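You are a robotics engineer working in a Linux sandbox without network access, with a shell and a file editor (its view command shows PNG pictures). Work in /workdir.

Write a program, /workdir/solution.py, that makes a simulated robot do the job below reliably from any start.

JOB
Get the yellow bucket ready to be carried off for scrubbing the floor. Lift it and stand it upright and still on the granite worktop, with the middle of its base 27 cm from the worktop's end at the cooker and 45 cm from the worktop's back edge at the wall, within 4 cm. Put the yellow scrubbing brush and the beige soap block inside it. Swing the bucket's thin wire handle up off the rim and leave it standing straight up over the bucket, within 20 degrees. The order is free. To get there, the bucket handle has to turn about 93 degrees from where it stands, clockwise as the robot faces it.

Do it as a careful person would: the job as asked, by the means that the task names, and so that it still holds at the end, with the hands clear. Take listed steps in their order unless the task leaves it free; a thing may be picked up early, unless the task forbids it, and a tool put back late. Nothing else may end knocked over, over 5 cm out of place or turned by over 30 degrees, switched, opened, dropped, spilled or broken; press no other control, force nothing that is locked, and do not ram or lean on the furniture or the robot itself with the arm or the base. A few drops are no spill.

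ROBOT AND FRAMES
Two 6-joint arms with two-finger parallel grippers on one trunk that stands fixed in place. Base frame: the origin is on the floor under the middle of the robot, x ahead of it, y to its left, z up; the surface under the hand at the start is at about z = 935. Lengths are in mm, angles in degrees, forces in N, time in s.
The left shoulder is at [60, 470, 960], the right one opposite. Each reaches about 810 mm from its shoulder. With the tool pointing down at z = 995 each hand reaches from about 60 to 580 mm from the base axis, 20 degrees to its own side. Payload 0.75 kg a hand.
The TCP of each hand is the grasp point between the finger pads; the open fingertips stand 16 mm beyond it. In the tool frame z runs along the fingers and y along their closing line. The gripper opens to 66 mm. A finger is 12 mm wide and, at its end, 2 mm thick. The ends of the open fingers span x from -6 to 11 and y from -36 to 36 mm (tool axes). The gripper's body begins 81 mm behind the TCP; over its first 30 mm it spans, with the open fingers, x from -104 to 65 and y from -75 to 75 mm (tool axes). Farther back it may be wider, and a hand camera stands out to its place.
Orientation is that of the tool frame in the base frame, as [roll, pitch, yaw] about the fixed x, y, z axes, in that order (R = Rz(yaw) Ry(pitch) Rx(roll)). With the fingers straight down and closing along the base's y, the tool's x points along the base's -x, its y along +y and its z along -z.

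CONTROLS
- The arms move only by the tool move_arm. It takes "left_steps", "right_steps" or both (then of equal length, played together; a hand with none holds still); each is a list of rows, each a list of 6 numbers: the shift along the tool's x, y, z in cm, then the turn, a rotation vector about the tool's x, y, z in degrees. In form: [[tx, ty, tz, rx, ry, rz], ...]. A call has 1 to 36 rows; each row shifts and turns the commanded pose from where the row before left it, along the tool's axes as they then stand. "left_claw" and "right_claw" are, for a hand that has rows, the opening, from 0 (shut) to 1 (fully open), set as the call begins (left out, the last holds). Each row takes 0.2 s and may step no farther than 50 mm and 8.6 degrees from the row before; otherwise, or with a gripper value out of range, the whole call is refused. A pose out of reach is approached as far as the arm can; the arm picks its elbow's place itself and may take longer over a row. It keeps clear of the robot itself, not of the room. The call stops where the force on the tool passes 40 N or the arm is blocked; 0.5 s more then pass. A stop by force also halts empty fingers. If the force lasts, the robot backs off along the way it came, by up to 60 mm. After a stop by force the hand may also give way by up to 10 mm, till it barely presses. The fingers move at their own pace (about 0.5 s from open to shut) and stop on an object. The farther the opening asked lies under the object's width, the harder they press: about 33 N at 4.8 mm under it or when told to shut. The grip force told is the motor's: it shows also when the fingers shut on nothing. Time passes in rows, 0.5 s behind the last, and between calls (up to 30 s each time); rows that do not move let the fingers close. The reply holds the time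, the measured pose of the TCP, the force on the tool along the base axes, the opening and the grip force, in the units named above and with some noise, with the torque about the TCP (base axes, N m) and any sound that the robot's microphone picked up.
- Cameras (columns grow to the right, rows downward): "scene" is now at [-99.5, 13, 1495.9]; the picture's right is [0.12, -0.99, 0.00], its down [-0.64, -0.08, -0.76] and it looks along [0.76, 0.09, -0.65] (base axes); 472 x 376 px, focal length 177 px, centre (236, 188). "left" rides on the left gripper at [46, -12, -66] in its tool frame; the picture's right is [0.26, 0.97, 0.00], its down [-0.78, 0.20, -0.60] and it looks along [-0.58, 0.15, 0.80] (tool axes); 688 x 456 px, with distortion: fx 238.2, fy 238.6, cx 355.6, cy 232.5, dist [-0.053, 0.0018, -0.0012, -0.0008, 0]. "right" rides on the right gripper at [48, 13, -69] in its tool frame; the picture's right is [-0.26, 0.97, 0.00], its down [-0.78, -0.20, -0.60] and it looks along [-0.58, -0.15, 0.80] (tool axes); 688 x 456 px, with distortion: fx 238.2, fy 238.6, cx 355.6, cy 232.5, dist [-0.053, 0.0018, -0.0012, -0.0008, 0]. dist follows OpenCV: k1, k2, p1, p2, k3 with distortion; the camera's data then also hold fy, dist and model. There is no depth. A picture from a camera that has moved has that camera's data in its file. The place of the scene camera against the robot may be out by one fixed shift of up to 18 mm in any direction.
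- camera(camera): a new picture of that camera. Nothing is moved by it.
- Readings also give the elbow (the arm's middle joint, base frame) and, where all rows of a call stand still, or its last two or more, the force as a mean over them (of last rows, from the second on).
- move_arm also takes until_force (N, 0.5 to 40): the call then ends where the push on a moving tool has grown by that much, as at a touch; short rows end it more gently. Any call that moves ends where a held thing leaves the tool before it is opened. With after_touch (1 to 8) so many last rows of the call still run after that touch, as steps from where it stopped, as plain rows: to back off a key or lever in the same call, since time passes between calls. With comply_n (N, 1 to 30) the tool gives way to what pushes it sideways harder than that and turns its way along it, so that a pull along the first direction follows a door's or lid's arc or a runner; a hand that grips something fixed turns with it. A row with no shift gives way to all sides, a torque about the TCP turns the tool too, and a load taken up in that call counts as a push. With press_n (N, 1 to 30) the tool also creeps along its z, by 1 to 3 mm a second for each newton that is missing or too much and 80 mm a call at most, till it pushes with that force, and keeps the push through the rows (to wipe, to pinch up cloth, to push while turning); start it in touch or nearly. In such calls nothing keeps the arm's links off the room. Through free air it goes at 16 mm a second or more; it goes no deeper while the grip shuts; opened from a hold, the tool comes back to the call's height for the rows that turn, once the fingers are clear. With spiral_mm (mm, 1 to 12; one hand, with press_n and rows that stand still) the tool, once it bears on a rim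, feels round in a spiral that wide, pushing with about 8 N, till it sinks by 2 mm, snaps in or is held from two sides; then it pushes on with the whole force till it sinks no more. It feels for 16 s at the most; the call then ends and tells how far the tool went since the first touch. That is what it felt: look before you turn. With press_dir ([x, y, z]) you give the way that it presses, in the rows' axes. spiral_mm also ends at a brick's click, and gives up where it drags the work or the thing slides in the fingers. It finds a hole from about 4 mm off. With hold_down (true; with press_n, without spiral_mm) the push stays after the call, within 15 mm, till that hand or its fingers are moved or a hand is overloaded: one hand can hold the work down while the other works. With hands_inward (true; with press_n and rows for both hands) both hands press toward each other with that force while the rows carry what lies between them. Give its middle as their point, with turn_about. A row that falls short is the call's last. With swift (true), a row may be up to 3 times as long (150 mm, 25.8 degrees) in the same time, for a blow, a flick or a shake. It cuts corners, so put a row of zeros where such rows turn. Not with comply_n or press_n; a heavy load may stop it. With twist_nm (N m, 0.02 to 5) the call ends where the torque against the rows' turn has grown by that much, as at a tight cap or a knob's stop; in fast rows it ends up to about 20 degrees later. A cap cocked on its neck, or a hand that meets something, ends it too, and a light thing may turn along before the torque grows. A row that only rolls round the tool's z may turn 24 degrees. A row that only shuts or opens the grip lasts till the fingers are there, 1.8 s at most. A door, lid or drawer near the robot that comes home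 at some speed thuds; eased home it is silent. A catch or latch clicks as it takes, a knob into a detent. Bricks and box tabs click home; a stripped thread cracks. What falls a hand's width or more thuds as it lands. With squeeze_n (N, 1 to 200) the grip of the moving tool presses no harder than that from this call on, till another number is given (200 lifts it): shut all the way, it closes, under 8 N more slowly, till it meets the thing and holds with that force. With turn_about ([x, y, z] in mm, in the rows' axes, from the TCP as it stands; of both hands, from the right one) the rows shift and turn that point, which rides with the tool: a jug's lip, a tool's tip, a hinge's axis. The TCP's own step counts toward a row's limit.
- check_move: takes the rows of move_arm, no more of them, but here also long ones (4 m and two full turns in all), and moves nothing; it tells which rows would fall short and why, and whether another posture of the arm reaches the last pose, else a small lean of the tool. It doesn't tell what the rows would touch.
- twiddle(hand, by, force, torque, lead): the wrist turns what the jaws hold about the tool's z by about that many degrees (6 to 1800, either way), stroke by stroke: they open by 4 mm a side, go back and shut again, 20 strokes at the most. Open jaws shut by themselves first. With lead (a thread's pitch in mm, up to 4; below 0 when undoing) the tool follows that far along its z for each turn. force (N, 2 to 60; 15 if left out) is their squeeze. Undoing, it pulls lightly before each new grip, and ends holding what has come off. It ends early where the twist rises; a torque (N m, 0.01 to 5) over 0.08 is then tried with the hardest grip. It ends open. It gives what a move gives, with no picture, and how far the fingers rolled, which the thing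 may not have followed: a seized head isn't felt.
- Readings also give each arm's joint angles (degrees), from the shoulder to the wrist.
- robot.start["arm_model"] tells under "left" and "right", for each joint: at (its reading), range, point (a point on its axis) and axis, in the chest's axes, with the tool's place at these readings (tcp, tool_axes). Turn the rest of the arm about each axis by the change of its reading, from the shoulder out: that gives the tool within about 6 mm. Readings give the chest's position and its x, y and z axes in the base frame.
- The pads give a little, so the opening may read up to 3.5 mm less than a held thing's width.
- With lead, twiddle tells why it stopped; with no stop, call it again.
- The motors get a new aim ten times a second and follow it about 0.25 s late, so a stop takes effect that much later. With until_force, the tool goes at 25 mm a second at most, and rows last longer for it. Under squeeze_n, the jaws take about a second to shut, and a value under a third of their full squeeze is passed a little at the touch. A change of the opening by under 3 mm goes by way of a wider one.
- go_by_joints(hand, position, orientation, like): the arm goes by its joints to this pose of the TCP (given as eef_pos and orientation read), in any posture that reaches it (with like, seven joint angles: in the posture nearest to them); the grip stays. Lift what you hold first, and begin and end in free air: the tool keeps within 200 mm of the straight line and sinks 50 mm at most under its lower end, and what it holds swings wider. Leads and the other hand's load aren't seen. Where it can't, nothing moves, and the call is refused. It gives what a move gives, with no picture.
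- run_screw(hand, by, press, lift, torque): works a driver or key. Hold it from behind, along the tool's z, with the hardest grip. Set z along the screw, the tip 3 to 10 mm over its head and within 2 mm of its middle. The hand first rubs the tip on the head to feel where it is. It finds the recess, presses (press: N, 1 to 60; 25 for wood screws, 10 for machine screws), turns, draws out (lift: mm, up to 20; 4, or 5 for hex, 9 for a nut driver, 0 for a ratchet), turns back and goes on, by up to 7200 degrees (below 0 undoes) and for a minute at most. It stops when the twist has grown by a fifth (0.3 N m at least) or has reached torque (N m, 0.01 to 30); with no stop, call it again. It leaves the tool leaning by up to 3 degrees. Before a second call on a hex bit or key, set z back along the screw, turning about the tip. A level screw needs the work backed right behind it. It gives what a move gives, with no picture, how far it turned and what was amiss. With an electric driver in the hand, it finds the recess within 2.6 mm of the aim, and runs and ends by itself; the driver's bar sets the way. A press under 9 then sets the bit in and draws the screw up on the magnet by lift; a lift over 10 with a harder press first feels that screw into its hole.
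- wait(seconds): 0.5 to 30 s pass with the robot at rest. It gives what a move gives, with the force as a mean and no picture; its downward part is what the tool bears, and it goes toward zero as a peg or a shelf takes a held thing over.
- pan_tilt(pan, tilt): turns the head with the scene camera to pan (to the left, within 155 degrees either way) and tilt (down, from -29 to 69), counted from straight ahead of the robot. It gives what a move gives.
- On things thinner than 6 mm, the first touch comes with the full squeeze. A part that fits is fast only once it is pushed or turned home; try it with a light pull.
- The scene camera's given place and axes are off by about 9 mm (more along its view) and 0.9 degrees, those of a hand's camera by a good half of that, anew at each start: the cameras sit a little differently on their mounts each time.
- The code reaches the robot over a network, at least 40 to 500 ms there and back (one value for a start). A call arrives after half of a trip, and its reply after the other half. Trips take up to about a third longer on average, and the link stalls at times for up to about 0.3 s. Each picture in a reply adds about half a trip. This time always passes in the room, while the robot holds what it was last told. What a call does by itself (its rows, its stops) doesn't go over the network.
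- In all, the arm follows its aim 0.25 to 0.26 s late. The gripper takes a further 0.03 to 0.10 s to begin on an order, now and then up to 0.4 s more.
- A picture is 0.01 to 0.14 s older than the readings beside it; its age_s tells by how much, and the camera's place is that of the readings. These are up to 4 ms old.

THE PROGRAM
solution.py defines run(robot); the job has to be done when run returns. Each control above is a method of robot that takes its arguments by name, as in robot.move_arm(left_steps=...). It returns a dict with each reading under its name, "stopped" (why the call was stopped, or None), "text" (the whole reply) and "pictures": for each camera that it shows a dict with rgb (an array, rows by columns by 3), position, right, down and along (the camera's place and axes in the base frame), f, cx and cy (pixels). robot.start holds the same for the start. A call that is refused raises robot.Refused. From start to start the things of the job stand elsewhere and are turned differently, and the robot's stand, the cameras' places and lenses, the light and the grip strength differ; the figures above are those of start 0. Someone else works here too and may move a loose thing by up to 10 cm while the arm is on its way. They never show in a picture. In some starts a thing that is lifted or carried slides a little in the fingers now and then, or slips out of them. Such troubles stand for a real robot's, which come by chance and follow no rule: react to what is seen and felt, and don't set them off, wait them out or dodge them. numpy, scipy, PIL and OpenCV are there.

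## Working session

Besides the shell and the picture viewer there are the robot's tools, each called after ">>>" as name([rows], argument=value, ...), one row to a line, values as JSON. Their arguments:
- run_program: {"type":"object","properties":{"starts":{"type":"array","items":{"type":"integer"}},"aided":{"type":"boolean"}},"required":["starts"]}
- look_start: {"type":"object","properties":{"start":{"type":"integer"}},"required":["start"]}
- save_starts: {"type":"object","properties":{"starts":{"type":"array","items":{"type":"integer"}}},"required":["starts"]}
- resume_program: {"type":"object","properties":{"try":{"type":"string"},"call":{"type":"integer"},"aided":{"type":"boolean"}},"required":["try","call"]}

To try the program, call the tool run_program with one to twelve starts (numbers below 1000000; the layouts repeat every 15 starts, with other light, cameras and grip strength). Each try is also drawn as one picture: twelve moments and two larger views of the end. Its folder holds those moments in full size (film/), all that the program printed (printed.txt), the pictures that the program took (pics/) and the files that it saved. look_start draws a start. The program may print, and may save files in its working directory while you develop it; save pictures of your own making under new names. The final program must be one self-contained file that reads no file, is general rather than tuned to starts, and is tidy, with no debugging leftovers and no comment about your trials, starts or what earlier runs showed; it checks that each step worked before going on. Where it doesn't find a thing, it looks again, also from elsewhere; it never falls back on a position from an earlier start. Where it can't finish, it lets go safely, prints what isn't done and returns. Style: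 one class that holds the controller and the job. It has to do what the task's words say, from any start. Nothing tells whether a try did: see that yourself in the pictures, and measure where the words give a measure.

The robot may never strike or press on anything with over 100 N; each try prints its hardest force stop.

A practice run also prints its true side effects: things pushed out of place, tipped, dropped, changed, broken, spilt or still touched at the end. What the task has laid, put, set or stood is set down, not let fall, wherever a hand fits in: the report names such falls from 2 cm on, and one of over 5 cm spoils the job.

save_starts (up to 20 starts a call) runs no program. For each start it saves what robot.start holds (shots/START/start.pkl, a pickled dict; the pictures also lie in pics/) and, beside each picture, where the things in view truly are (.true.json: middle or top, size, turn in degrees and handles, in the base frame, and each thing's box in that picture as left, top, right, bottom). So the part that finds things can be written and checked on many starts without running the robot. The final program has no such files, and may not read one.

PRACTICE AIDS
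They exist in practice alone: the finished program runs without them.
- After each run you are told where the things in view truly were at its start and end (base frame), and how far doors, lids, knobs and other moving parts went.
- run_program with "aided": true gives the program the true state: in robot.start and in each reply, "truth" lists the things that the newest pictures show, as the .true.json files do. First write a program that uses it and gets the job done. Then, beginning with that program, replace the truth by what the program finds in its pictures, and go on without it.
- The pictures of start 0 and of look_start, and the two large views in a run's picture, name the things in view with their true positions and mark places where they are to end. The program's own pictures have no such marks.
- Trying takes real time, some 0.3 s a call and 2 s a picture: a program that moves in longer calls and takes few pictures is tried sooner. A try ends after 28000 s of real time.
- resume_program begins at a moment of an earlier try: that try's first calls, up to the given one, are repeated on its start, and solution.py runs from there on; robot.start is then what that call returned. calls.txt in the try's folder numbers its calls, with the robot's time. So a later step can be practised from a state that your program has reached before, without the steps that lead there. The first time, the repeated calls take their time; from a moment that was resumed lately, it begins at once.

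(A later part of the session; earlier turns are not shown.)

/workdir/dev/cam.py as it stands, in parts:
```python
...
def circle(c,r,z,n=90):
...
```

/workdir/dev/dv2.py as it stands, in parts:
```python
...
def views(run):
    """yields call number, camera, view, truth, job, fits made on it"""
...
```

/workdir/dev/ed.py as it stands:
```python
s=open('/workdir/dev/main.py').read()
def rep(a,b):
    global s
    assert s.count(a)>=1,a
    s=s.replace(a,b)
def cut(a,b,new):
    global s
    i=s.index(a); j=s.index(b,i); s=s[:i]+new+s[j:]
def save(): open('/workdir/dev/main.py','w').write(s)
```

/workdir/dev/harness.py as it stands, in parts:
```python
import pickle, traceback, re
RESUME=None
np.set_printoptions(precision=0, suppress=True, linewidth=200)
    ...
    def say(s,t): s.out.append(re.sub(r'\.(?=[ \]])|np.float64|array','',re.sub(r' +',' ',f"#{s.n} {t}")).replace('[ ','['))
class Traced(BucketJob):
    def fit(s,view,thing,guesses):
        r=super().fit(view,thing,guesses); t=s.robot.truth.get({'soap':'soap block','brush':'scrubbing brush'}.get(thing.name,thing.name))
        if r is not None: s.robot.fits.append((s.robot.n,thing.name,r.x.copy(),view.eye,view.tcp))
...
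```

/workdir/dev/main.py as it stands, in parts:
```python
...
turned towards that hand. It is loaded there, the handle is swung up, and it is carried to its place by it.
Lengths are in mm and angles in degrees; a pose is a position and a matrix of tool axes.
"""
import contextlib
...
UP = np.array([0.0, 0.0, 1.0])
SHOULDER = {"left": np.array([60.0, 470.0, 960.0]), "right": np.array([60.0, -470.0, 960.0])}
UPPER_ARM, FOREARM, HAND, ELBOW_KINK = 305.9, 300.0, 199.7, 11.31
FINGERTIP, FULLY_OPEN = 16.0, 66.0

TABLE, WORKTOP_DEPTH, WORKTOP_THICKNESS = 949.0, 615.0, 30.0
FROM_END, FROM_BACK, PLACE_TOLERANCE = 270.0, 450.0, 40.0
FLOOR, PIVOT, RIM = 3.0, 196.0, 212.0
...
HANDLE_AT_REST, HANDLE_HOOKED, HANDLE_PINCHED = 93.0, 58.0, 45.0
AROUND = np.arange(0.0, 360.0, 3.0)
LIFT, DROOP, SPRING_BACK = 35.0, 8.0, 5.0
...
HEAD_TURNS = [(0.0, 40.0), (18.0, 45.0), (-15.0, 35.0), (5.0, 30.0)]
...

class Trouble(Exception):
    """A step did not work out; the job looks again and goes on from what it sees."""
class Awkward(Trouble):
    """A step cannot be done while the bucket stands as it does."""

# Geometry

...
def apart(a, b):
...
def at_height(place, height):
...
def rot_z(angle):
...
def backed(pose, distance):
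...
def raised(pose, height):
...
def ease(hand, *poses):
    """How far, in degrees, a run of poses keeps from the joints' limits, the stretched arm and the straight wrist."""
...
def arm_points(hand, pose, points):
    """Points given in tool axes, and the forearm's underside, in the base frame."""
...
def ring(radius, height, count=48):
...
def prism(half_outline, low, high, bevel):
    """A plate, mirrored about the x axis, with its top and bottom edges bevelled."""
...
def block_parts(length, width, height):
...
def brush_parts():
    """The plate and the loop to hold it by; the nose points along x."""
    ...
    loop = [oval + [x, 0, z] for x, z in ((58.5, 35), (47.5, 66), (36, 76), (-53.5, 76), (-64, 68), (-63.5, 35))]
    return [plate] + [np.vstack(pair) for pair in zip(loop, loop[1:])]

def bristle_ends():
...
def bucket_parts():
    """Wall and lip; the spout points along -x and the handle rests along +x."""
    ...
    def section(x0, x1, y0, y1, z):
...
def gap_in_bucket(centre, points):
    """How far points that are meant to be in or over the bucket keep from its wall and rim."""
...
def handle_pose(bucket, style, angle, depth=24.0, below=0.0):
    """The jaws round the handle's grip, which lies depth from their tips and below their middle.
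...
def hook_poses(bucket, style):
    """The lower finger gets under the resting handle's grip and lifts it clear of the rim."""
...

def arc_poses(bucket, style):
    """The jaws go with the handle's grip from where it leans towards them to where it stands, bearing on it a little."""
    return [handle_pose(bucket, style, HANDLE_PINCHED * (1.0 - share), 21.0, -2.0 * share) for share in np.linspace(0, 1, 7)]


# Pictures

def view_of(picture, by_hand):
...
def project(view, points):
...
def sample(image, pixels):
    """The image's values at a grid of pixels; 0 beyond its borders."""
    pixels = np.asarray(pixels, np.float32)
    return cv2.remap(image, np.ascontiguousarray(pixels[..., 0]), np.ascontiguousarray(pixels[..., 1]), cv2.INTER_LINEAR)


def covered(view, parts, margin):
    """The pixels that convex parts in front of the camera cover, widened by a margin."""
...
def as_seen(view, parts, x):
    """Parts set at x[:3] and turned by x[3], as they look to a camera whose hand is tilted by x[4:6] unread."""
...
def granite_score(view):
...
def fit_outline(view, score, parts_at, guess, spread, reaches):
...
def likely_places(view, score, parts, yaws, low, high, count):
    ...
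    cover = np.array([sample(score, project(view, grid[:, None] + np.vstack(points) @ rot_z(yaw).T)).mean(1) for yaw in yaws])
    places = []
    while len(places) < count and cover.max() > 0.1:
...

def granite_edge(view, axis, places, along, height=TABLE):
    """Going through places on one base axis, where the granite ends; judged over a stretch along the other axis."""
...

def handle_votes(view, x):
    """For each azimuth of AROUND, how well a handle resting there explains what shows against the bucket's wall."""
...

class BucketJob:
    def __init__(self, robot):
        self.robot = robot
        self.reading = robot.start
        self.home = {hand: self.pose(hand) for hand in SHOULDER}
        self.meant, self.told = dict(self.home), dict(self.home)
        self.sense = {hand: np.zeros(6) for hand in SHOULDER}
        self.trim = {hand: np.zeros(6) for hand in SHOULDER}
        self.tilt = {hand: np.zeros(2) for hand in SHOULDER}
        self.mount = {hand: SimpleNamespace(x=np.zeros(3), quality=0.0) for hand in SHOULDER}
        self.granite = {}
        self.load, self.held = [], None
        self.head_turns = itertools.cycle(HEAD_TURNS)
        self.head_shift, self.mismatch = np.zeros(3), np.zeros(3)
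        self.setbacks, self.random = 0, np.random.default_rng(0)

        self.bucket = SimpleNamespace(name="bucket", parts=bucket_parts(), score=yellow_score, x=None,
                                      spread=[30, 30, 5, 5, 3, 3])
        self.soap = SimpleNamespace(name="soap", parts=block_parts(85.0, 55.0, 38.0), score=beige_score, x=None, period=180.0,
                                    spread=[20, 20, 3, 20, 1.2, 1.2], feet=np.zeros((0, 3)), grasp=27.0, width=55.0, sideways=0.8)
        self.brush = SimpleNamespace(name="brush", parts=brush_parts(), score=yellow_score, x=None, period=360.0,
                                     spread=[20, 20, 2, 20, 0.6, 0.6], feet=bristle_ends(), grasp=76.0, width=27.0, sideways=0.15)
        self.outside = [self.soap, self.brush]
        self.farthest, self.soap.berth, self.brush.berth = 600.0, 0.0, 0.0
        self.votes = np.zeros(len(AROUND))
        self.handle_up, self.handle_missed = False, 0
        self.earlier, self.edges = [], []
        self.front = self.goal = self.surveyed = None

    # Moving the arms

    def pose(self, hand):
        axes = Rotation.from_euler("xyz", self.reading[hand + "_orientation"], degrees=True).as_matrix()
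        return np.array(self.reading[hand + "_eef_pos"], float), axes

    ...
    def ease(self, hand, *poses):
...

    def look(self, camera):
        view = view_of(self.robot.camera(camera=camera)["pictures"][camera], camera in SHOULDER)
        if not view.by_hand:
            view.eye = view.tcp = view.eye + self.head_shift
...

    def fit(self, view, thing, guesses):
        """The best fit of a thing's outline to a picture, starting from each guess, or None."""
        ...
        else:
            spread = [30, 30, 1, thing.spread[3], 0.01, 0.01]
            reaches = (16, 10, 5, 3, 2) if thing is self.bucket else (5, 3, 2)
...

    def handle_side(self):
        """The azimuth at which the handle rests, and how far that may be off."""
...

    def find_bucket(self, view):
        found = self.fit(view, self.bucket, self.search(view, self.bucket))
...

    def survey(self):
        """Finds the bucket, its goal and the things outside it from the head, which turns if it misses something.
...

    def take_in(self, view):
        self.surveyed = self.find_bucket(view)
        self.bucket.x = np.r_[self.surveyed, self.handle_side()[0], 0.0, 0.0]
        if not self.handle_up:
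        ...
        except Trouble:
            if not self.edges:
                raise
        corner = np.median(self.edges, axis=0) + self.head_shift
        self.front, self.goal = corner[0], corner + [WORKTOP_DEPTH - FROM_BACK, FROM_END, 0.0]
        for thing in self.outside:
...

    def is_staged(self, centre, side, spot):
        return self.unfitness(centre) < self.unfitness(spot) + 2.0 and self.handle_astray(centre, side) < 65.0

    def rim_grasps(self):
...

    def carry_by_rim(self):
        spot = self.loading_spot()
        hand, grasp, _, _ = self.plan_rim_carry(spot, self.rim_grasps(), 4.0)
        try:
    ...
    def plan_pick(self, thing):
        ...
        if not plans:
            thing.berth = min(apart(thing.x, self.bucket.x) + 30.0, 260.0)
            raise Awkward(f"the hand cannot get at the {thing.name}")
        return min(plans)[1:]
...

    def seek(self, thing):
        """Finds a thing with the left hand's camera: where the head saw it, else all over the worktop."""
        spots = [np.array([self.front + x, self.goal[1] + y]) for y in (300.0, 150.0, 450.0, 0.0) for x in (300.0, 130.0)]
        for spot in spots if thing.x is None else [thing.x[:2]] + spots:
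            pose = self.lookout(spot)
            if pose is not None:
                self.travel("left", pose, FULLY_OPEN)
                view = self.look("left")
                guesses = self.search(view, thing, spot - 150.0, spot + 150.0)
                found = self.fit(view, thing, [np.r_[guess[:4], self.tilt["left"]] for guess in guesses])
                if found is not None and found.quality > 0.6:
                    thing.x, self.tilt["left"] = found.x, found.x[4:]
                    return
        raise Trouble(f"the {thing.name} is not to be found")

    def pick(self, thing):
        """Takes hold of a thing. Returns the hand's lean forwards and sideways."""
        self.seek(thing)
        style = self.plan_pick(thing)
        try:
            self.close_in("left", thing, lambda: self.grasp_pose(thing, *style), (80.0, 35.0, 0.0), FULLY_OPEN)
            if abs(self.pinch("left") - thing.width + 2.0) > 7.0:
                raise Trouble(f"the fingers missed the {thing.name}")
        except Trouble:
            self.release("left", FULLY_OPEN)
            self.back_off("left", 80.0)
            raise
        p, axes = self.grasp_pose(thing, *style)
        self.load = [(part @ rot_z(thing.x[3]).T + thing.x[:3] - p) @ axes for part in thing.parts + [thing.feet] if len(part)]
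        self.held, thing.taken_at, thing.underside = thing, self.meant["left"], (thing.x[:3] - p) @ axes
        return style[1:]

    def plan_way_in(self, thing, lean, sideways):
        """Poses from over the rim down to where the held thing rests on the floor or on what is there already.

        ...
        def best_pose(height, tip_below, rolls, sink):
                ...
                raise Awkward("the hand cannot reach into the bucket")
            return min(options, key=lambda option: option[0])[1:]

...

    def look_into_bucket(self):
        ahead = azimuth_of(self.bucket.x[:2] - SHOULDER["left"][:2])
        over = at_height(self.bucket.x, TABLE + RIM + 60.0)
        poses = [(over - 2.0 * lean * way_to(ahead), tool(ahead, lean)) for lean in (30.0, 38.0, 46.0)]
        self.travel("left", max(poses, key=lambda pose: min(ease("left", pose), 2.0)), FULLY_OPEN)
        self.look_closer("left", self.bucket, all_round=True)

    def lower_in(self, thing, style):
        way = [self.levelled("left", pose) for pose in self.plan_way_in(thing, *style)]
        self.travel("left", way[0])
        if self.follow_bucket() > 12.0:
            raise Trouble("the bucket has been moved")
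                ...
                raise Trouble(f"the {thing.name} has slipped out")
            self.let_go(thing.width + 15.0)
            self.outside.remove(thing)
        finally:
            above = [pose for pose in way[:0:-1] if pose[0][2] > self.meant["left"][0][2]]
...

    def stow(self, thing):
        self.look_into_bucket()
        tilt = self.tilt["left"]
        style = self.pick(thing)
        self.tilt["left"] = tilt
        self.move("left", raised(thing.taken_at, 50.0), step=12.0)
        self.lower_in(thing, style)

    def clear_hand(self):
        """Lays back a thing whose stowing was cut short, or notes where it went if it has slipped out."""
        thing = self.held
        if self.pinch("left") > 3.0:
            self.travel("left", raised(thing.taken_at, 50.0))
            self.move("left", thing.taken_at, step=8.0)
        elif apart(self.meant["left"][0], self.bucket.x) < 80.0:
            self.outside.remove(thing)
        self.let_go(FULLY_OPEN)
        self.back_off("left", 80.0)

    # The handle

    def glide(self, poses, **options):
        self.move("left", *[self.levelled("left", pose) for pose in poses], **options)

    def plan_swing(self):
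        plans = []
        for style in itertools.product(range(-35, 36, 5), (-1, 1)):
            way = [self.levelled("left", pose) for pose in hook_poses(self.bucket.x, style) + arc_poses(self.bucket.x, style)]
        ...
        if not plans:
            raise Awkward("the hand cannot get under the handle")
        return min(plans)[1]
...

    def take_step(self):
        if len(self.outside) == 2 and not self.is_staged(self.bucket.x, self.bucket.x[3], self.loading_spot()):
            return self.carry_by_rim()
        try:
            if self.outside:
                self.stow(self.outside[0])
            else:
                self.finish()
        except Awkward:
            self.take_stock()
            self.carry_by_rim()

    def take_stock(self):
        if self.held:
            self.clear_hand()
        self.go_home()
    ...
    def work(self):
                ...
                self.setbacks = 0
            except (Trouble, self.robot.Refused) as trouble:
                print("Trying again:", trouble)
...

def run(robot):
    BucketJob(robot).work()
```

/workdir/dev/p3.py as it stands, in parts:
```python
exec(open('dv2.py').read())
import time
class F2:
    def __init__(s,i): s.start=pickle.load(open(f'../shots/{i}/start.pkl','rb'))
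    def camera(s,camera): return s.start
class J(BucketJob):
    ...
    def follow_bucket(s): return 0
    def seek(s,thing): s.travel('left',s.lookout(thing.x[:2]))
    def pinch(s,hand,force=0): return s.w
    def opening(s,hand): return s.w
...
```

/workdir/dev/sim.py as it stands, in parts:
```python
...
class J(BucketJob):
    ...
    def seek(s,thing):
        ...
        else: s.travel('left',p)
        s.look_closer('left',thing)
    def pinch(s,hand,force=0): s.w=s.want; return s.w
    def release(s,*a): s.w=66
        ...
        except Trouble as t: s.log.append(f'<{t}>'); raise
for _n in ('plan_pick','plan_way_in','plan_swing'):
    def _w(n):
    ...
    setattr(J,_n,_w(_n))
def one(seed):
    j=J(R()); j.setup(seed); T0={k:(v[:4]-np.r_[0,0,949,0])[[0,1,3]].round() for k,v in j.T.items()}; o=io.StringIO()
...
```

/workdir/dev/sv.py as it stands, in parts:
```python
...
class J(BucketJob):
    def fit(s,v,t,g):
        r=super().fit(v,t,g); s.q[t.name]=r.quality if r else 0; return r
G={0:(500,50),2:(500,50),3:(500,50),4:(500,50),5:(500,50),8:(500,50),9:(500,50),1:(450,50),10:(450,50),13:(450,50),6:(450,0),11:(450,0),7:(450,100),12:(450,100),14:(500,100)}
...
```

```bash
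cd /workdir/dev && export OMP_NUM_THREADS=1; cp main.py main_v7.py; python - <<'E'
exec(open('ed.py').read())
cut('def granite_edge(','def handle_votes','''def sharpest_fall(view, image, grid, width):
    """In a grid of points whose columns cross an edge: by how much the image falls there, and in which column."""
    pixels = project(view, grid)
    seen = sample(view.free, pixels)
    profile = (sample(image, pixels) * seen).sum(0) / np.maximum(seen.sum(0), 4.0)
    fall = np.convolve(profile, np.r_[-np.ones(width), 0.0, np.ones(width)] / width, "valid")
    return fall.max(), width + np.argmax(fall)


def granite_edge(view, axis, places, along, height):
    """Going through places on one base axis, where the granite ends; judged over a stretch along the other axis."""
    x, y = np.meshgrid(places, along)[::1 - 2 * axis]
    fall, column = sharpest_fall(view, granite_score(view), np.dstack([x, y, np.full_like(x, height)]), 20)
    if fall < 0.6:
        raise Trouble("an edge of the worktop is not to be seen")
    return places[column]


def worktop_corner(view):
    """Where the worktop's front edge meets its end at the cooker.

    The front is found by colour, and then more exactly by the line, which may look askew, of the shade under it."""
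    underside = TABLE - WORKTOP_THICKNESS
    front = granite_edge(view, 0, np.arange(520.0, 150.0, -2.0), np.arange(0.0, 520.0, 8.0), underside)
    end = granite_edge(view, 1, np.arange(0.0, -400.0, -2.0), front + np.arange(30.0, 500.0, 8.0), TABLE) - 3.0
    x, aside = np.meshgrid(front + np.arange(50.0, -50.0, -1.0), np.arange(-240.0, 400.0, 4.0))
    grids = [np.dstack([x + skew * aside, end + FROM_END + aside, np.full_like(x, underside)])
             for skew in np.linspace(-0.04, 0.04, 17)]
    _, column = max(sharpest_fall(view, np.log(view.light), grid, 12) for grid in grids)
    return np.array([x[0, column] - 1.0, end, TABLE])


''')
rep('def fit(self, view, thing, guesses):','def fit(self, view, thing, guesses, height_doubt=1.0):')
rep('spread = [30, 30, 1, thing.spread[3], 0.01, 0.01]','spread = [30, 30, height_doubt, thing.spread[3], 0.01, 0.01]')
cut('    def find_bucket(','    def survey(','''    def find_bucket(self, view, height_doubt=1.0):
        found = self.fit(view, self.bucket, self.search(view, self.bucket), height_doubt)
        if found is None:
            raise Trouble("the bucket is not to be seen")
        return found.x[:3]

    def gauge_head(self, view):
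        """Corrects the height of the head's camera by how large the bucket looks."""
        shift = (TABLE - self.find_bucket(view, 25.0)[2]) * UP
        self.head_shift += shift
        view.eye = view.tcp = view.eye + shift

    def follow_bucket(self):
        """Looks from the head how far the bucket has moved, and moves what the hand knows of it along."""
        shift = at_height(self.find_bucket(self.look("scene")), TABLE) - self.surveyed
        self.surveyed = self.surveyed + shift
        self.bucket.x[:3] += shift
        return np.linalg.norm(shift)

''')
rep('''        self.surveyed = self.find_bucket(view)
''','''        if not self.edges:
            self.gauge_head(view)
        self.surveyed = at_height(self.find_bucket(view), TABLE)
''')
save()
E
sed -i 's/def fit(s,v,t,g):/def fit(s,v,t,g,*a):/; s/super().fit(v,t,g)/super().fit(v,t,g,*a)/' sv.py
sed -i 's/def fit(s,view,thing,guesses):/def fit(s,view,thing,guesses,*a):/; s/super().fit(view,thing,guesses)/super().fit(view,thing,guesses,*a)/' harness.py
cat > svs.sh <<'E'
(python sv.py 0 15; python sv.py 2000 2060) | sed 's/\.\([] ]\)/\1/g; s/  */ /g' > /tmp/sv.txt; grep -E "FAIL|None" /tmp/sv.txt; python - <<'F'
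import re,numpy as np
np.set_printoptions(precision=2,suppress=True)
L=[l for l in open('/tmp/sv.txt').read().splitlines() if 'FAIL' not in l and 'None' not in l]
q=np.array([[float(x) for x in l.split()[-4:-1]] for l in L]); print(len(q),'min q',q.min(0))
for pat in (r' B \[ ?(\S+) (\S+)\]',r'goal-B \[ ?(\S+) (\S+)\]',r'S (\S+)/(\S+)',r'R (\S+)/(\S+)',r'h (\S+)/(\S+)'):
    g=np.array([[float(x) for x in re.search(pat,l).groups()] for l in L]); print(pat[:7],g.mean(0),g.std(0),np.abs(g).max(0))
F
E
bash svs.sh
```

```text
75 min q [0.81 0.7  0.6 ]
 B \[ ? [-9.27  4.15] [10.02  7.89] [32. 22.]
goal-B  [0.07 0.05] [2.71 1.96] [10.  7.]
S (\S+) [12.21  0.4 ] [7.05 2.46] [33.  6.]
R (\S+) [16.03 -2.59] [ 8.24 19.63] [ 36. 170.]
h (\S+) [-0.83 16.4 ] [ 5.56 10.3 ] [17. 32.]
```

```bash
cd /workdir/dev && awk 'length>120{print NR": "$0}' main.py; which flake8 pyflakes pycodestyle black ruff 2>/dev/null
```

```text
150:         least = min(least, q[1] + 60.0, q[2] - 28.0, 165.0 - q[2], 100.0 - abs(q[3]), q[4] - 12.0, 119.0 - q[4], 165.0 - abs(spin))
207:     plate = prism([(-80.5, 15), (-76.5, 21.5), (-70.5, 23.5), (41, 31.2), (57, 25.5), (78, 8), (81.5, 3)], 24.6, 37.4, 2.8)
238:         parts.append(np.vstack([section(-22, 23, 4, 27, -38), section(-26, 30, 4, 34, -46), section(-26, 30, 4, 42, -60)]))
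276:     """The jaws go with the handle's grip from where it leans towards them to where it stands, bearing on it a little."""
277:     return [handle_pose(bucket, style, HANDLE_PINCHED * (1.0 - share), 21.0, -2.0 * share) for share in np.linspace(0, 1, 7)]
287:         focal=np.array([picture["f"], picture.get("fy", picture["f"])]), centre=np.array([picture["cx"], picture["cy"]]),
305:     return cv2.remap(image, np.ascontiguousarray(pixels[..., 0]), np.ascontiguousarray(pixels[..., 1]), cv2.INTER_LINEAR)
373:     hulls = [a + cv2.convexHull(flat[a:b].astype(np.float32), returnPoints=False).ravel() for a, b in zip(firsts, firsts[1:])]
449:     return SimpleNamespace(x=x, quality=np.sum(1.0 - np.abs(m.offset[close]) / grain / 10.0) / max((m.seen | close).sum(), 50))
459:     grid = np.stack(np.meshgrid(np.arange(low[0], high[0], 10.0), np.arange(low[1], high[1], 10.0), [TABLE]), -1).reshape(-1, 3)
460:     cover = np.array([sample(score, project(view, grid[:, None] + np.vstack(points) @ rot_z(yaw).T)).mean(1) for yaw in yaws])
545:         self.soap = SimpleNamespace(name="soap", parts=block_parts(85.0, 55.0, 38.0), score=beige_score, x=None, period=180.0,
546:                                     spread=[20, 20, 3, 20, 1.2, 1.2], feet=np.zeros((0, 3)), grasp=27.0, width=55.0, sideways=0.8)
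548:                                      spread=[20, 20, 2, 20, 0.6, 0.6], feet=bristle_ends(), grasp=76.0, width=27.0, sideways=0.15)
653:             wanted = np.min([[gap + 0.15 * np.linalg.norm(p - end[0]) for p, _ in poses] for gap, end in zip(room, ends)], 0)
734:         fits = [fit_outline(view, score, lambda x: as_seen(view, thing.parts, x), guess, spread, reaches) for guess in guesses]
744:             score = thing.score(view) * view.free * (1 - covered(view, as_seen(view, self.bucket.parts, self.bucket.x), 2))
874:         spots = [np.array([self.front + x, y, TABLE]) for x in (100.0, 120.0, 140.0) for y in self.goal[1] + np.arange(-60.0, 200.0, 5.0)]
956:                 self.move(hand, (at_height(place, way[0][0][2] - (1.0 if plumb else 3.0)), self.meant[hand][1]), step=5.0)
984:         """A pose in which the left hand's fingers, and so its camera, point at a spot from a little way off, or None."""
994:         spots = [np.array([self.front + x, self.goal[1] + y]) for y in (300.0, 150.0, 450.0, 0.0) for x in (300.0, 130.0)]
1020:         self.load = [(part @ rot_z(thing.x[3]).T + thing.x[:3] - p) @ axes for part in thing.parts + [thing.feet] if len(part)]
1043:                         room = gap_in_bucket(centre, arm_points("left", pose, points)), gap_in_bucket(centre, turned + pose[0])
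1044:                         cost = abs(tip - tip_below) * 0.3 + (1.0 - roll) * abs(sideways) * 0.1 + math.hypot(forward, left) * 0.03
1045:                         options.append((cost - min(room[0], 16.0) - min(room[1], 14.0) * 1.5 - min(margin, 8.0), tip, roll, pose))
1111:             way = [self.levelled("left", pose) for pose in hook_poses(self.bucket.x, style) + arc_poses(self.bucket.x, style)]
1123:             plans.append((ease("left", *[raised(each, LIFT) for each in way], way[-1], backed(way[-1], 80.0)), turn, way))
1130:         found = fit_outline(view, score, lambda x: as_seen(view, grip, x), self.bucket.x, [3, 3, 4, 8, 0.01, 0.01], (24, 14, 8, 4))
```

```bash
cd /workdir/dev && export OMP_NUM_THREADS=1; cat > fl.py <<'E'
exec(open('dv2.py').read())
import re
ims=[]
for run in sys.argv[1:]:
    tr=open(glob.glob(f'/workdir/runs/{run}*')[0]+'/trace.txt').read().splitlines(); calls=[]
    for k,l in enumerate(tr):
        if ' stow [' in l: calls.append(next(int(m.split()[0][1:]) for m in tr[k:] if 'fit bucket hand' in m))
    row=[]
    for n,cam,v,T,j,F in views(run):
        if n in calls:
            x=F['bucket']; u=np.arange(-100,100,1.); a,b=np.meshgrid(u,u); p=project(v,as_seen(v,[np.dstack([a,b,np.full_like(a,25)])],np.r_[x[:3],0,x[4:]])[0])
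            im=(sample(v.rgb,p)*(0.5+0.5*sample(v.free,p)[...,None])).astype(np.uint8); cv2.circle(im,(100,100),70,(255,0,0)); row.append(im)
            if len(ims)==0 and len(row)==2: big=v.rgb.astype(np.uint8)
    row=(row+[row[0]*0]*3)[:3]; ims.append(np.hstack(row))
Image.fromarray(np.hstack([np.vstack(ims),np.vstack([big,np.zeros((200*len(ims)-456,688,3),np.uint8)])])).save('/tmp/m.png')
E
python fl.py 020_start1053 020_start1005 020_start1021 020_start1087
```

```text
(no output)
```

View /tmp/m.png

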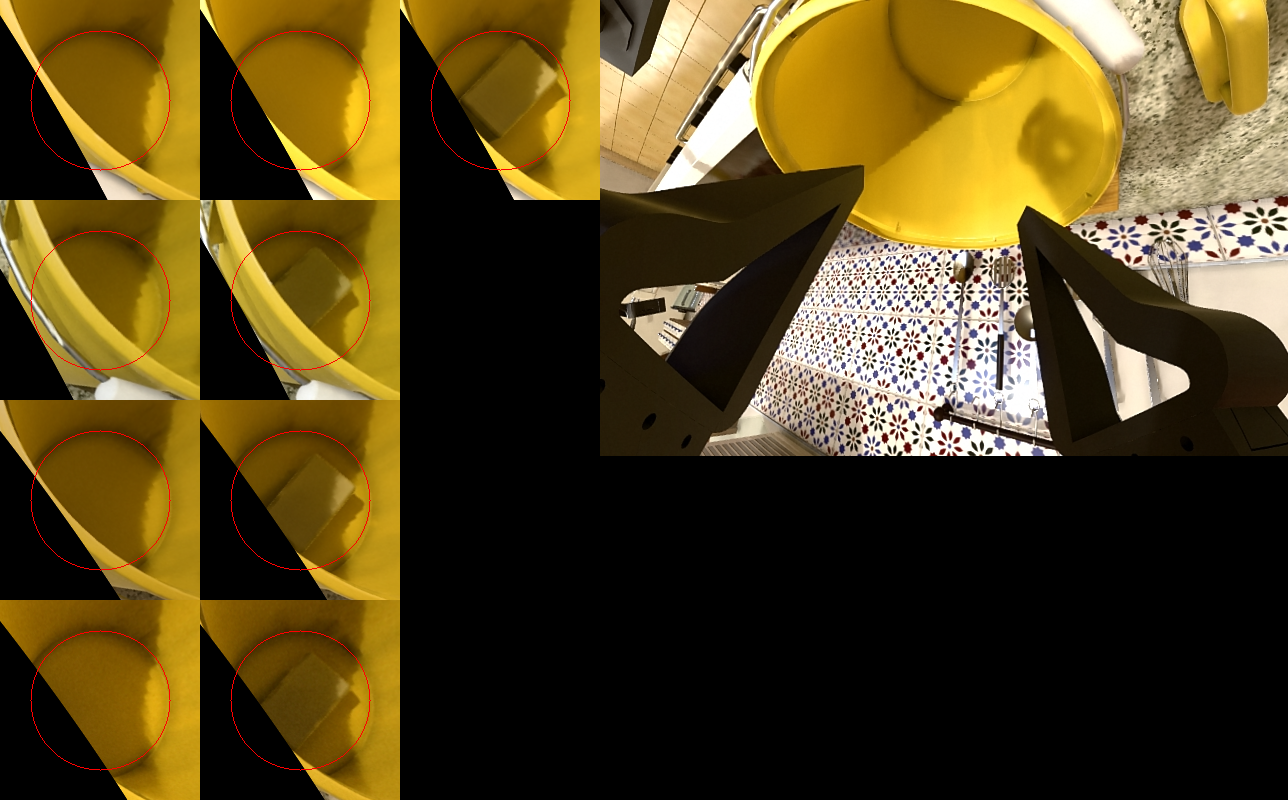

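```bash
cd /workdir/dev && export OMP_NUM_THREADS=1; cp main.py main_v8.py; python - <<'E'
exec(open('ed.py').read())
cut('class Trouble(','# Geometry','')
rep('''Lengths are in mm and angles in degrees; a pose is a position and a matrix of tool axes.
''','''A step that does not work out raises RuntimeError; the job then looks again and goes on from what it sees.

Lengths are in mm and angles in degrees. A pose is a position and a matrix of tool axes. A thing's x holds the
middle of its base, its turn, and the unread tilt of the hand whose camera saw it.
''')
rep('''        least = min(least, q[1] + 60.0, q[2] - 28.0, 165.0 - q[2], 100.0 - abs(q[3]), q[4] - 12.0, 119.0 - q[4], 165.0 - abs(spin))
''','''        least = min(least, (q - LEAST_ANGLES).min(), (MOST_ANGLES - q).min())
''')
rep('''FINGERTIP, FULLY_OPEN = 16.0, 66.0
''','''LEAST_ANGLES = np.array([-170.0, -60.0, 28.0, -100.0, 12.0, -165.0])
MOST_ANGLES = np.array([170.0, 170.0, 165.0, 100.0, 119.0, 165.0])
FINGERTIP, FULLY_OPEN = 16.0, 66.0
''')
rep('''    plate = prism([(-80.5, 15), (-76.5, 21.5), (-70.5, 23.5), (41, 31.2), (57, 25.5), (78, 8), (81.5, 3)], 24.6, 37.4, 2.8)
''','''    edge = [(-80.5, 15), (-76.5, 21.5), (-70.5, 23.5), (41, 31.2), (57, 25.5), (78, 8), (81.5, 3)]
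''')
rep('return [plate] + [np.vstack(pair)','return [prism(edge, 24.6, 37.4, 2.8)] + [np.vstack(pair)')
rep('''        parts.append(np.vstack([section(-22, 23, 4, 27, -38), section(-26, 30, 4, 34, -46), section(-26, 30, 4, 42, -60)]))
''','''        back = [section(-22, 23, 4, 27, -38), section(-26, 30, 4, 34, -46), section(-26, 30, 4, 42, -60)]
        parts.append(np.vstack(back))
''')
cut('def arc_poses(','# Pictures','''def arc_poses(bucket, style):
    """The jaws go with the handle's grip from where it leans towards them to where it stands."""
    shares = np.linspace(0.0, 1.0, 7)
    return [handle_pose(bucket, style, HANDLE_PINCHED * (1.0 - share), 21.0, -2.0 * share) for share in shares]


''')
rep('''        focal=np.array([picture["f"], picture.get("fy", picture["f"])]), centre=np.array([picture["cx"], picture["cy"]]),
        dist=np.array(picture.get("dist", np.zeros(5)), float))''','''        focal=np.array([picture["f"], picture.get("fy", picture["f"])]),
        centre=np.array([picture["cx"], picture["cy"]]), dist=np.array(picture.get("dist", np.zeros(5)), float))''')
rep('''    pixels = np.asarray(pixels, np.float32)
    return cv2.remap(image, np.ascontiguousarray(pixels[..., 0]), np.ascontiguousarray(pixels[..., 1]), cv2.INTER_LINEAR)
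''','''    columns, rows = (np.ascontiguousarray(pixels[..., axis], np.float32) for axis in (0, 1))
    return cv2.remap(image, columns, rows, cv2.INTER_LINEAR)
''')
rep('''    hulls = [a + cv2.convexHull(flat[a:b].astype(np.float32), returnPoints=False).ravel() for a, b in zip(firsts, firsts[1:])]
''','''    hulls = [a + cv2.convexHull(flat[a:b].astype(np.float32), returnPoints=False).ravel()
             for a, b in zip(firsts, firsts[1:])]
''')
rep('''    return SimpleNamespace(x=x, quality=np.sum(1.0 - np.abs(m.offset[close]) / grain / 10.0) / max((m.seen | close).sum(), 50))
''','''    matched = np.sum(1.0 - np.abs(m.offset[close]) / grain / 10.0)
    return SimpleNamespace(x=x, quality=matched / max((m.seen | close).sum(), 50))
''')
cut('    grid = np.stack(np.meshgrid(np.arange(low[0]','    places = []','''    grid = np.stack(np.meshgrid(np.arange(low[0], high[0], 10.0), np.arange(low[1], high[1], 10.0), [TABLE]), -1)
    grid, points = grid.reshape(-1, 3), np.vstack(points)
    cover = np.array([sample(score, project(view, grid[:, None] + points @ rot_z(yaw).T)).mean(1) for yaw in yaws])
''')
rep('''def handle_votes(''','''def floor_colours(view, x):
    """The logarithms of redness and brightness just over a bucket's floor; nan where that is hidden."""
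    spots = np.array([ring(radius, 35.0) for radius in range(20, 70, 5)])
    points, mouth = as_seen(view, [spots, RIM * UP], np.r_[x[:3], 0.0, x[4:]])
    at_rim = points + (view.eye - points) * (mouth[2] - points[..., 2:]) / (view.eye[2] - points[..., 2:])
    pixels = project(view, points)
    seen = (np.linalg.norm(at_rim - mouth, axis=2) < 95.0) & (sample(view.free, pixels) > 0.9)
    colours = sample(cv2.GaussianBlur(np.log(np.dstack([view.red, view.light])), (0, 0), 1.5), pixels)
    return np.where(seen[..., None], colours, np.nan)


def floor_differs(before, after):
    """Whether something has come to lie on the floor between two looks, whatever their exposure."""
    change = (after - before)[~np.isnan(after - before)].reshape(-1, 2)
    return len(change) > 0 and np.max(change.std(0) / [0.025, 0.12]) > 1.0


def handle_votes(''')
cut('class BucketJob:','    # Moving the arms','''class BucketJob:
    """The controller of the arms and cameras, what it has learnt of the worktop, and the job's steps."""

    def __init__(self, robot):
        self.robot = robot
        self.reading = robot.start
        self.home = {hand: self.pose(hand) for hand in SHOULDER}
        self.meant, self.told = dict(self.home), dict(self.home)  # where each hand is to be, and its command
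        self.sense = {hand: np.zeros(6) for hand in SHOULDER}  # which way each joint last turned
        self.trim = {hand: np.zeros(6) for hand in SHOULDER}
        self.tilt = {hand: np.zeros(2) for hand in SHOULDER}
        self.load, self.held = [], None

        self.mount = {hand: SimpleNamespace(x=np.zeros(3), quality=0.0) for hand in SHOULDER}
        self.head_turns = itertools.cycle(HEAD_TURNS)
        self.head_shift, self.mismatch = np.zeros(3), np.zeros(3)
        self.granite, self.earlier, self.edges = {}, [], []
        self.front = self.goal = self.surveyed = None  # the worktop's edge, the goal and the bucket, seen by the head

        self.bucket = SimpleNamespace(
            name="bucket", parts=bucket_parts(), score=yellow_score, spread=[30, 30, 5, 5, 3, 3], x=None)
        self.soap = SimpleNamespace(
            name="soap", parts=block_parts(85.0, 55.0, 38.0), feet=[], score=beige_score, period=180.0,
            spread=[20, 20, 3, 20, 1.2, 1.2], grasp=27.0, width=55.0, sideways=0.8, berth=0.0, x=None, floor=None)
        self.brush = SimpleNamespace(
            name="brush", parts=brush_parts(), feet=[bristle_ends()], score=yellow_score, period=360.0,
            spread=[20, 20, 2, 20, 0.6, 0.6], grasp=76.0, width=27.0, sideways=0.15, berth=0.0, x=None, floor=None)
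        self.outside = [self.soap, self.brush]
        self.votes = np.zeros(len(AROUND))  # for the azimuth at which the handle rests
        self.handle_up, self.handle_missed = False, 0
        self.farthest, self.badly_placed = 600.0, False
        self.setbacks, self.random = 0, np.random.default_rng(0)

''')
rep('''            wanted = np.min([[gap + 0.15 * np.linalg.norm(p - end[0]) for p, _ in poses] for gap, end in zip(room, ends)], 0)
''','''            places = np.array([place for place, _ in poses])
            wanted = np.min([gap + 0.15 * np.linalg.norm(places - end[0], axis=1) for gap, end in zip(room, ends)], 0)
''')
cut('    def fit(self','    def handle_side','''    def score(self, view, thing):
        """Which pixels have a thing's colour; 0 where a hand or the bucket is in the way."""
        score = thing.score(view) * view.free
        if thing is not self.bucket:
            score *= 1 - covered(view, as_seen(view, self.bucket.parts, self.bucket.x), 2)
        return score

    def fit(self, view, thing, guesses, height_doubt=1.0):
        """The best fit of a thing's outline to a picture, starting from each guess, or None."""
        if view.by_hand:
            spread, reaches = thing.spread, (40, 20, 10, 5, 3)
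        else:
            spread = [30, 30, height_doubt, thing.spread[3], 0.01, 0.01]
            reaches = (16, 10, 5, 3, 2) if thing is self.bucket else (5, 3, 2)
        score = self.score(view, thing)
        fits = [fit_outline(view, score, lambda x: as_seen(view, thing.parts, x), guess, spread, reaches)
                for guess in guesses]
        best = max(fits, key=lambda fit: fit.quality, default=None)
        enough = 0.38 if view.by_hand and thing is self.bucket else 0.45
        return best if best is not None and best.quality > enough else None

    def search(self, view, thing, low=(290.0, -300.0), high=(800.0, 650.0)):
        """Guesses at where a thing is, within a box on the worktop."""
        if thing is self.bucket:
            yaws, count = np.array([self.handle_side()[0]]), 1
        else:
            yaws, count = np.arange(0.0, thing.period, 20.0), 5
        return likely_places(view, self.score(view, thing), thing.parts, yaws, low, high, count)

''')
rep('''        spots = [np.array([self.front + x, y, TABLE]) for x in (100.0, 120.0, 140.0) for y in self.goal[1] + np.arange(-60.0, 200.0, 5.0)]
''','''        spots = [np.array([self.front + x, self.goal[1] + y, TABLE])
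                 for x in (100.0, 120.0, 140.0) for y in np.arange(-60.0, 200.0, 5.0)]
''')
rep('''                self.move(hand, (at_height(place, way[0][0][2] - (1.0 if plumb else 3.0)), self.meant[hand][1]), step=5.0)
''','''                height = way[0][0][2] - (1.0 if plumb else 3.0)
                self.move(hand, (at_height(place, height), self.meant[hand][1]), step=5.0)
''')
rep('''"""A pose in which the left hand's fingers, and so its camera, point at a spot from a little way off, or None."""''','''"""A pose in which the left hand, and so its camera, points at a spot from a little way off, or None."""''')
cut('    def seek(','    def plan_way_in','''    def seek(self, thing):
        """Whether the left hand's camera finds a thing: where the head saw it, or else anywhere on the worktop."""
        spots = [np.array([self.front + x, self.goal[1] + y])
                 for y in (300.0, 150.0, 450.0, 0.0) for x in (300.0, 130.0)]
        for spot in spots if thing.x is None else [thing.x[:2]] + spots:
            pose = self.lookout(spot)
            if pose is not None:
                self.travel("left", pose, FULLY_OPEN)
                view = self.look("left")
                guesses = self.search(view, thing, spot - 150.0, spot + 150.0)
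                found = self.fit(view, thing, [np.r_[guess[:4], self.tilt["left"]] for guess in guesses])
                if found is not None and found.quality > 0.6:
                    thing.x, self.tilt["left"] = found.x, found.x[4:]
                    return True
        return False

    def pick(self, thing):
        """Takes hold of a thing and lifts it a little. Returns the hand's lean forwards and sideways."""
        style = self.plan_pick(thing)
        try:
            self.close_in("left", thing, lambda: self.grasp_pose(thing, *style), (80.0, 35.0, 0.0), FULLY_OPEN)
            if abs(self.pinch("left") - thing.width + 2.0) > 7.0:
                raise Trouble(f"the fingers missed the {thing.name}")
        except Trouble:
            self.release("left", FULLY_OPEN)
            self.back_off("left", 80.0)
            raise
        point, axes = self.grasp_pose(thing, *style)
        self.load = [(part @ rot_z(thing.x[3]).T + thing.x[:3] - point) @ axes for part in thing.parts + thing.feet]
        self.held, thing.taken_at, thing.underside = thing, self.meant["left"], (thing.x[:3] - point) @ axes
        self.move("left", raised(thing.taken_at, 50.0), step=12.0)
        return style[1:]

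''')
cut('                        room = gap_in_bucket(','            return min(options','''                        hand_room = min(gap_in_bucket(centre, arm_points("left", pose, points)), 16.0)
                        room = hand_room + 1.5 * min(gap_in_bucket(centre, turned + pose[0]), 14.0)
                        askew = 0.3 * abs(tip - tip_below) + 0.1 * (1.0 - roll) * abs(sideways)
                        cost = askew + 0.03 * math.hypot(forward, left) - room - min(margin, 8.0)
                        options.append((cost, tip, roll, pose))
            if not options:
                self.farthest, self.badly_placed = apart(centre, SHOULDER["left"]) - 25.0, True
                raise Trouble("the hand cannot reach into the bucket")
''')
rep('''            thing.berth = min(apart(thing.x, self.bucket.x) + 30.0, 260.0)
            raise Awkward(''','''            thing.berth, self.badly_placed = min(apart(thing.x, self.bucket.x) + 30.0, 260.0), True
            raise Trouble(''')
rep('''            raise Awkward("the hand cannot get under''','''            self.badly_placed = True
            raise Trouble("the hand cannot get under''')
rep('''    def look_into_bucket(self):
''','''    def look_into_bucket(self):
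        """Refits the bucket from above. Returns the colours of its floor."""
''')
rep('''        self.look_closer("left", self.bucket, all_round=True)

    def lower_in(self, thing, style):
''','''        self.look_closer("left", self.bucket, all_round=True)
        return floor_colours(self.look("left"), self.bucket.x)

    def lower_in(self, thing, style):
        """Sets the held thing down in the bucket and takes the hand out again."""
''')
rep('''            self.let_go(thing.width + 15.0)
            self.outside.remove(thing)
''','''            self.let_go(thing.width + 15.0)
''')
cut('    def stow(','    # The handle','''    def stow(self, thing):
        """Puts a thing in the bucket and sees that it is there; one that has slipped may be there already."""
        floor = self.look_into_bucket()
        tilt_at_bucket = self.tilt["left"]
        if self.seek(thing):
            thing.floor = floor
            style = self.pick(thing)
            self.tilt["left"] = tilt_at_bucket
            self.lower_in(thing, style)
            floor = self.look_into_bucket()
        if thing.floor is None or not floor_differs(thing.floor, floor):
            raise Trouble(f"the {thing.name} is not to be seen")
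        self.outside.remove(thing)

    def clear_hand(self):
        """Lays back a thing whose stowing was cut short, unless it has slipped out."""
        if self.pinch("left") > 3.0:
            self.travel("left", raised(self.held.taken_at, 50.0))
            self.move("left", self.held.taken_at, step=8.0)
        self.let_go(FULLY_OPEN)
        self.back_off("left", 80.0)

''')
rep('''    def plan_swing(self):
''','''    def plan_swing(self):
        """The style in which the hand can best raise the handle and then carry the bucket by it."""
''')
rep('''            way = [self.levelled("left", pose) for pose in hook_poses(self.bucket.x, style) + arc_poses(self.bucket.x, style)]
''','''            poses = hook_poses(self.bucket.x, style) + arc_poses(self.bucket.x, style)
            way = [self.levelled("left", pose) for pose in poses]
''')
rep('''            plans.append((ease("left", *[raised(each, LIFT) for each in way], way[-1], backed(way[-1], 80.0)), turn, way))
''','''            margin = ease("left", *[raised(each, LIFT) for each in way], way[-1], backed(way[-1], 80.0))
            plans.append((margin, turn, way))
''')
rep('''        found = fit_outline(view, score, lambda x: as_seen(view, grip, x), self.bucket.x, [3, 3, 4, 8, 0.01, 0.01], (24, 14, 8, 4))
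''','''        spread = [3, 3, 4, 8, 0.01, 0.01]
        found = fit_outline(view, score, lambda x: as_seen(view, grip, x), self.bucket.x, spread, (24, 14, 8, 4))
''')
cut('    def take_step(','    def take_stock','''    def take_step(self):
        unready = len(self.outside) == 2 and not self.is_staged(self.bucket.x, self.bucket.x[3], self.loading_spot())
        if unready or self.badly_placed:
            self.badly_placed = False
            self.carry_by_rim()
        elif self.outside:
            self.stow(self.outside[0])
        else:
            self.finish()

''')
rep('''    def take_stock(self):
''','''    def take_stock(self):
        """Empties the hand, takes the arms out of the head's view and surveys the worktop."""
''')
rep('''    def carry_by_rim(self):
''','''    def carry_by_rim(self):
        """Brings the bucket to the loading spot, or as near to that as one grasp allows."""
''')
rep('''    def take_in(self, view):
''','''    def take_in(self, view):
        """Notes all that one picture from the head shows."""
''')
rep('''    def look(self, camera):
''','''    def look(self, camera):
        """A new view, its colours scaled by the granite's and the hands masked."""
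''')
rep('''    def is_staged(self, centre, side, spot):
''','''    def is_staged(self, centre, side, spot):
        """Whether a bucket at a place, with its handle to a side, is about as fit for loading as at the best spot."""
''')
rep('except (Trouble, self.robot.Refused) as trouble:','except (Trouble, ValueError, cv2.error, self.robot.Refused) as trouble:')
s=s.replace('Trouble','RuntimeError')
assert 'Awkward' not in s
save()
E
awk 'length>120{print NR": "$0}' main.py
cat >> dv2.py <<'E'
Trouble=RuntimeError
E
sed -i 's/^RESUME=None/RESUME=None; Trouble=RuntimeError/' harness.py
python - <<'E'
s=open('/workdir/dev/sim.py').read()
s=s.replace("        s.look_closer('left',thing)\n","        s.look_closer('left',thing); return True\n")
i=s.index("for _n in ('plan_pick'"); j=s.index("def one(")
s=s[:i]+"floor_colours=lambda *a:1\nfloor_differs=lambda *a:True\n"+s[j:]
open('/workdir/dev/sim.py','w').write(s)
s=open('/workdir/dev/p3.py').read()
s=s.replace("s.lookout(thing.x[:2]))\n","s.lookout(thing.x[:2])); return True\n").replace("import time\n","import time\nfloor_differs=lambda *a:True\n")
open('/workdir/dev/p3.py','w').write(s)
s=open('/workdir/dev/harness.py').read()
s=s.replace("def run(robot):","""_fd=floor_differs
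def floor_differs(a,b):
    c=(b-a)[~np.isnan(b-a)].reshape(-1,2); print('floor',len(c),(c.std(0)*1000).round()); return _fd(a,b)
def run(robot):""")
open('/workdir/dev/harness.py','w').write(s)
E
python p3.py | cut -c1-60 | head -15; python sim.py 0 24; bash svs.sh; bash build.sh
```

```text
0 r [25 28/28] [27 29/29] l [26 34/34] [25 33/33] soap [18 4
1 r [19 34/34] [28 33/33] soap [22 43/43] [17 43/43] [15 23/
2 r [21 28/28] [26 29/29] l [17 39/43] [21 24/24] soap [18 4
3 r [24 34/34] [19 33/33] l [19 34/34] [27 33/33] soap [21 4
4 r [22 34/34] [19 33/33] l [17 34/34] [27 33/33] soap [21 4
5 l [27 28/28] [19 29/29] l [24 34/34] [17 33/33] soap [21 4
6 r [23 34/34] [25 33/33] soap [20 43/43] [16 43/43] [18 27/
7 l [24 34/34] [30 33/33] soap [20 43/43] [20 43/43] [25 29/
8 r [23 34/34] [24 33/33] l [19 34/34] [27 33/33] soap [19 4
9 r [22 28/28] [27 29/29] l [25 34/34] [17 33/33] soap [20 4
10 r [24 34/34] [29 20/20] soap [21 43/43] [17 43/43] [27 32
11 r [19 34/34] [26 33/33] soap [22 43/43] [15 43/43] [22 44
12 l [25 28/28] [19 29/29] l [26 34/34] [21 33/33] soap [21 
13 r [22 34/34] [25 33/33] soap [20 43/43] [18 43/43] [8 49/
14 r [22 34/34] [23 33/33] l [18 34/34] [26 33/33] soap [19 
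ok 24 of 24 steps [(4, 10), (5, 9), (6, 3), (7, 2)]
75 min q [0.81 0.7  0.6 ]
 B \[ ? [-9.27  4.15] [10.02  7.89] [32. 22.]
goal-B  [0.07 0.05] [2.71 1.96] [10.  7.]
S (\S+) [12.21  0.4 ] [7.05 2.46] [33.  6.]
R (\S+) [16.03 -2.59] [ 8.24 19.63] [ 36. 170.]
h (\S+) [-0.83 16.4 ] [ 5.56 10.3 ] [17. 32.]
```

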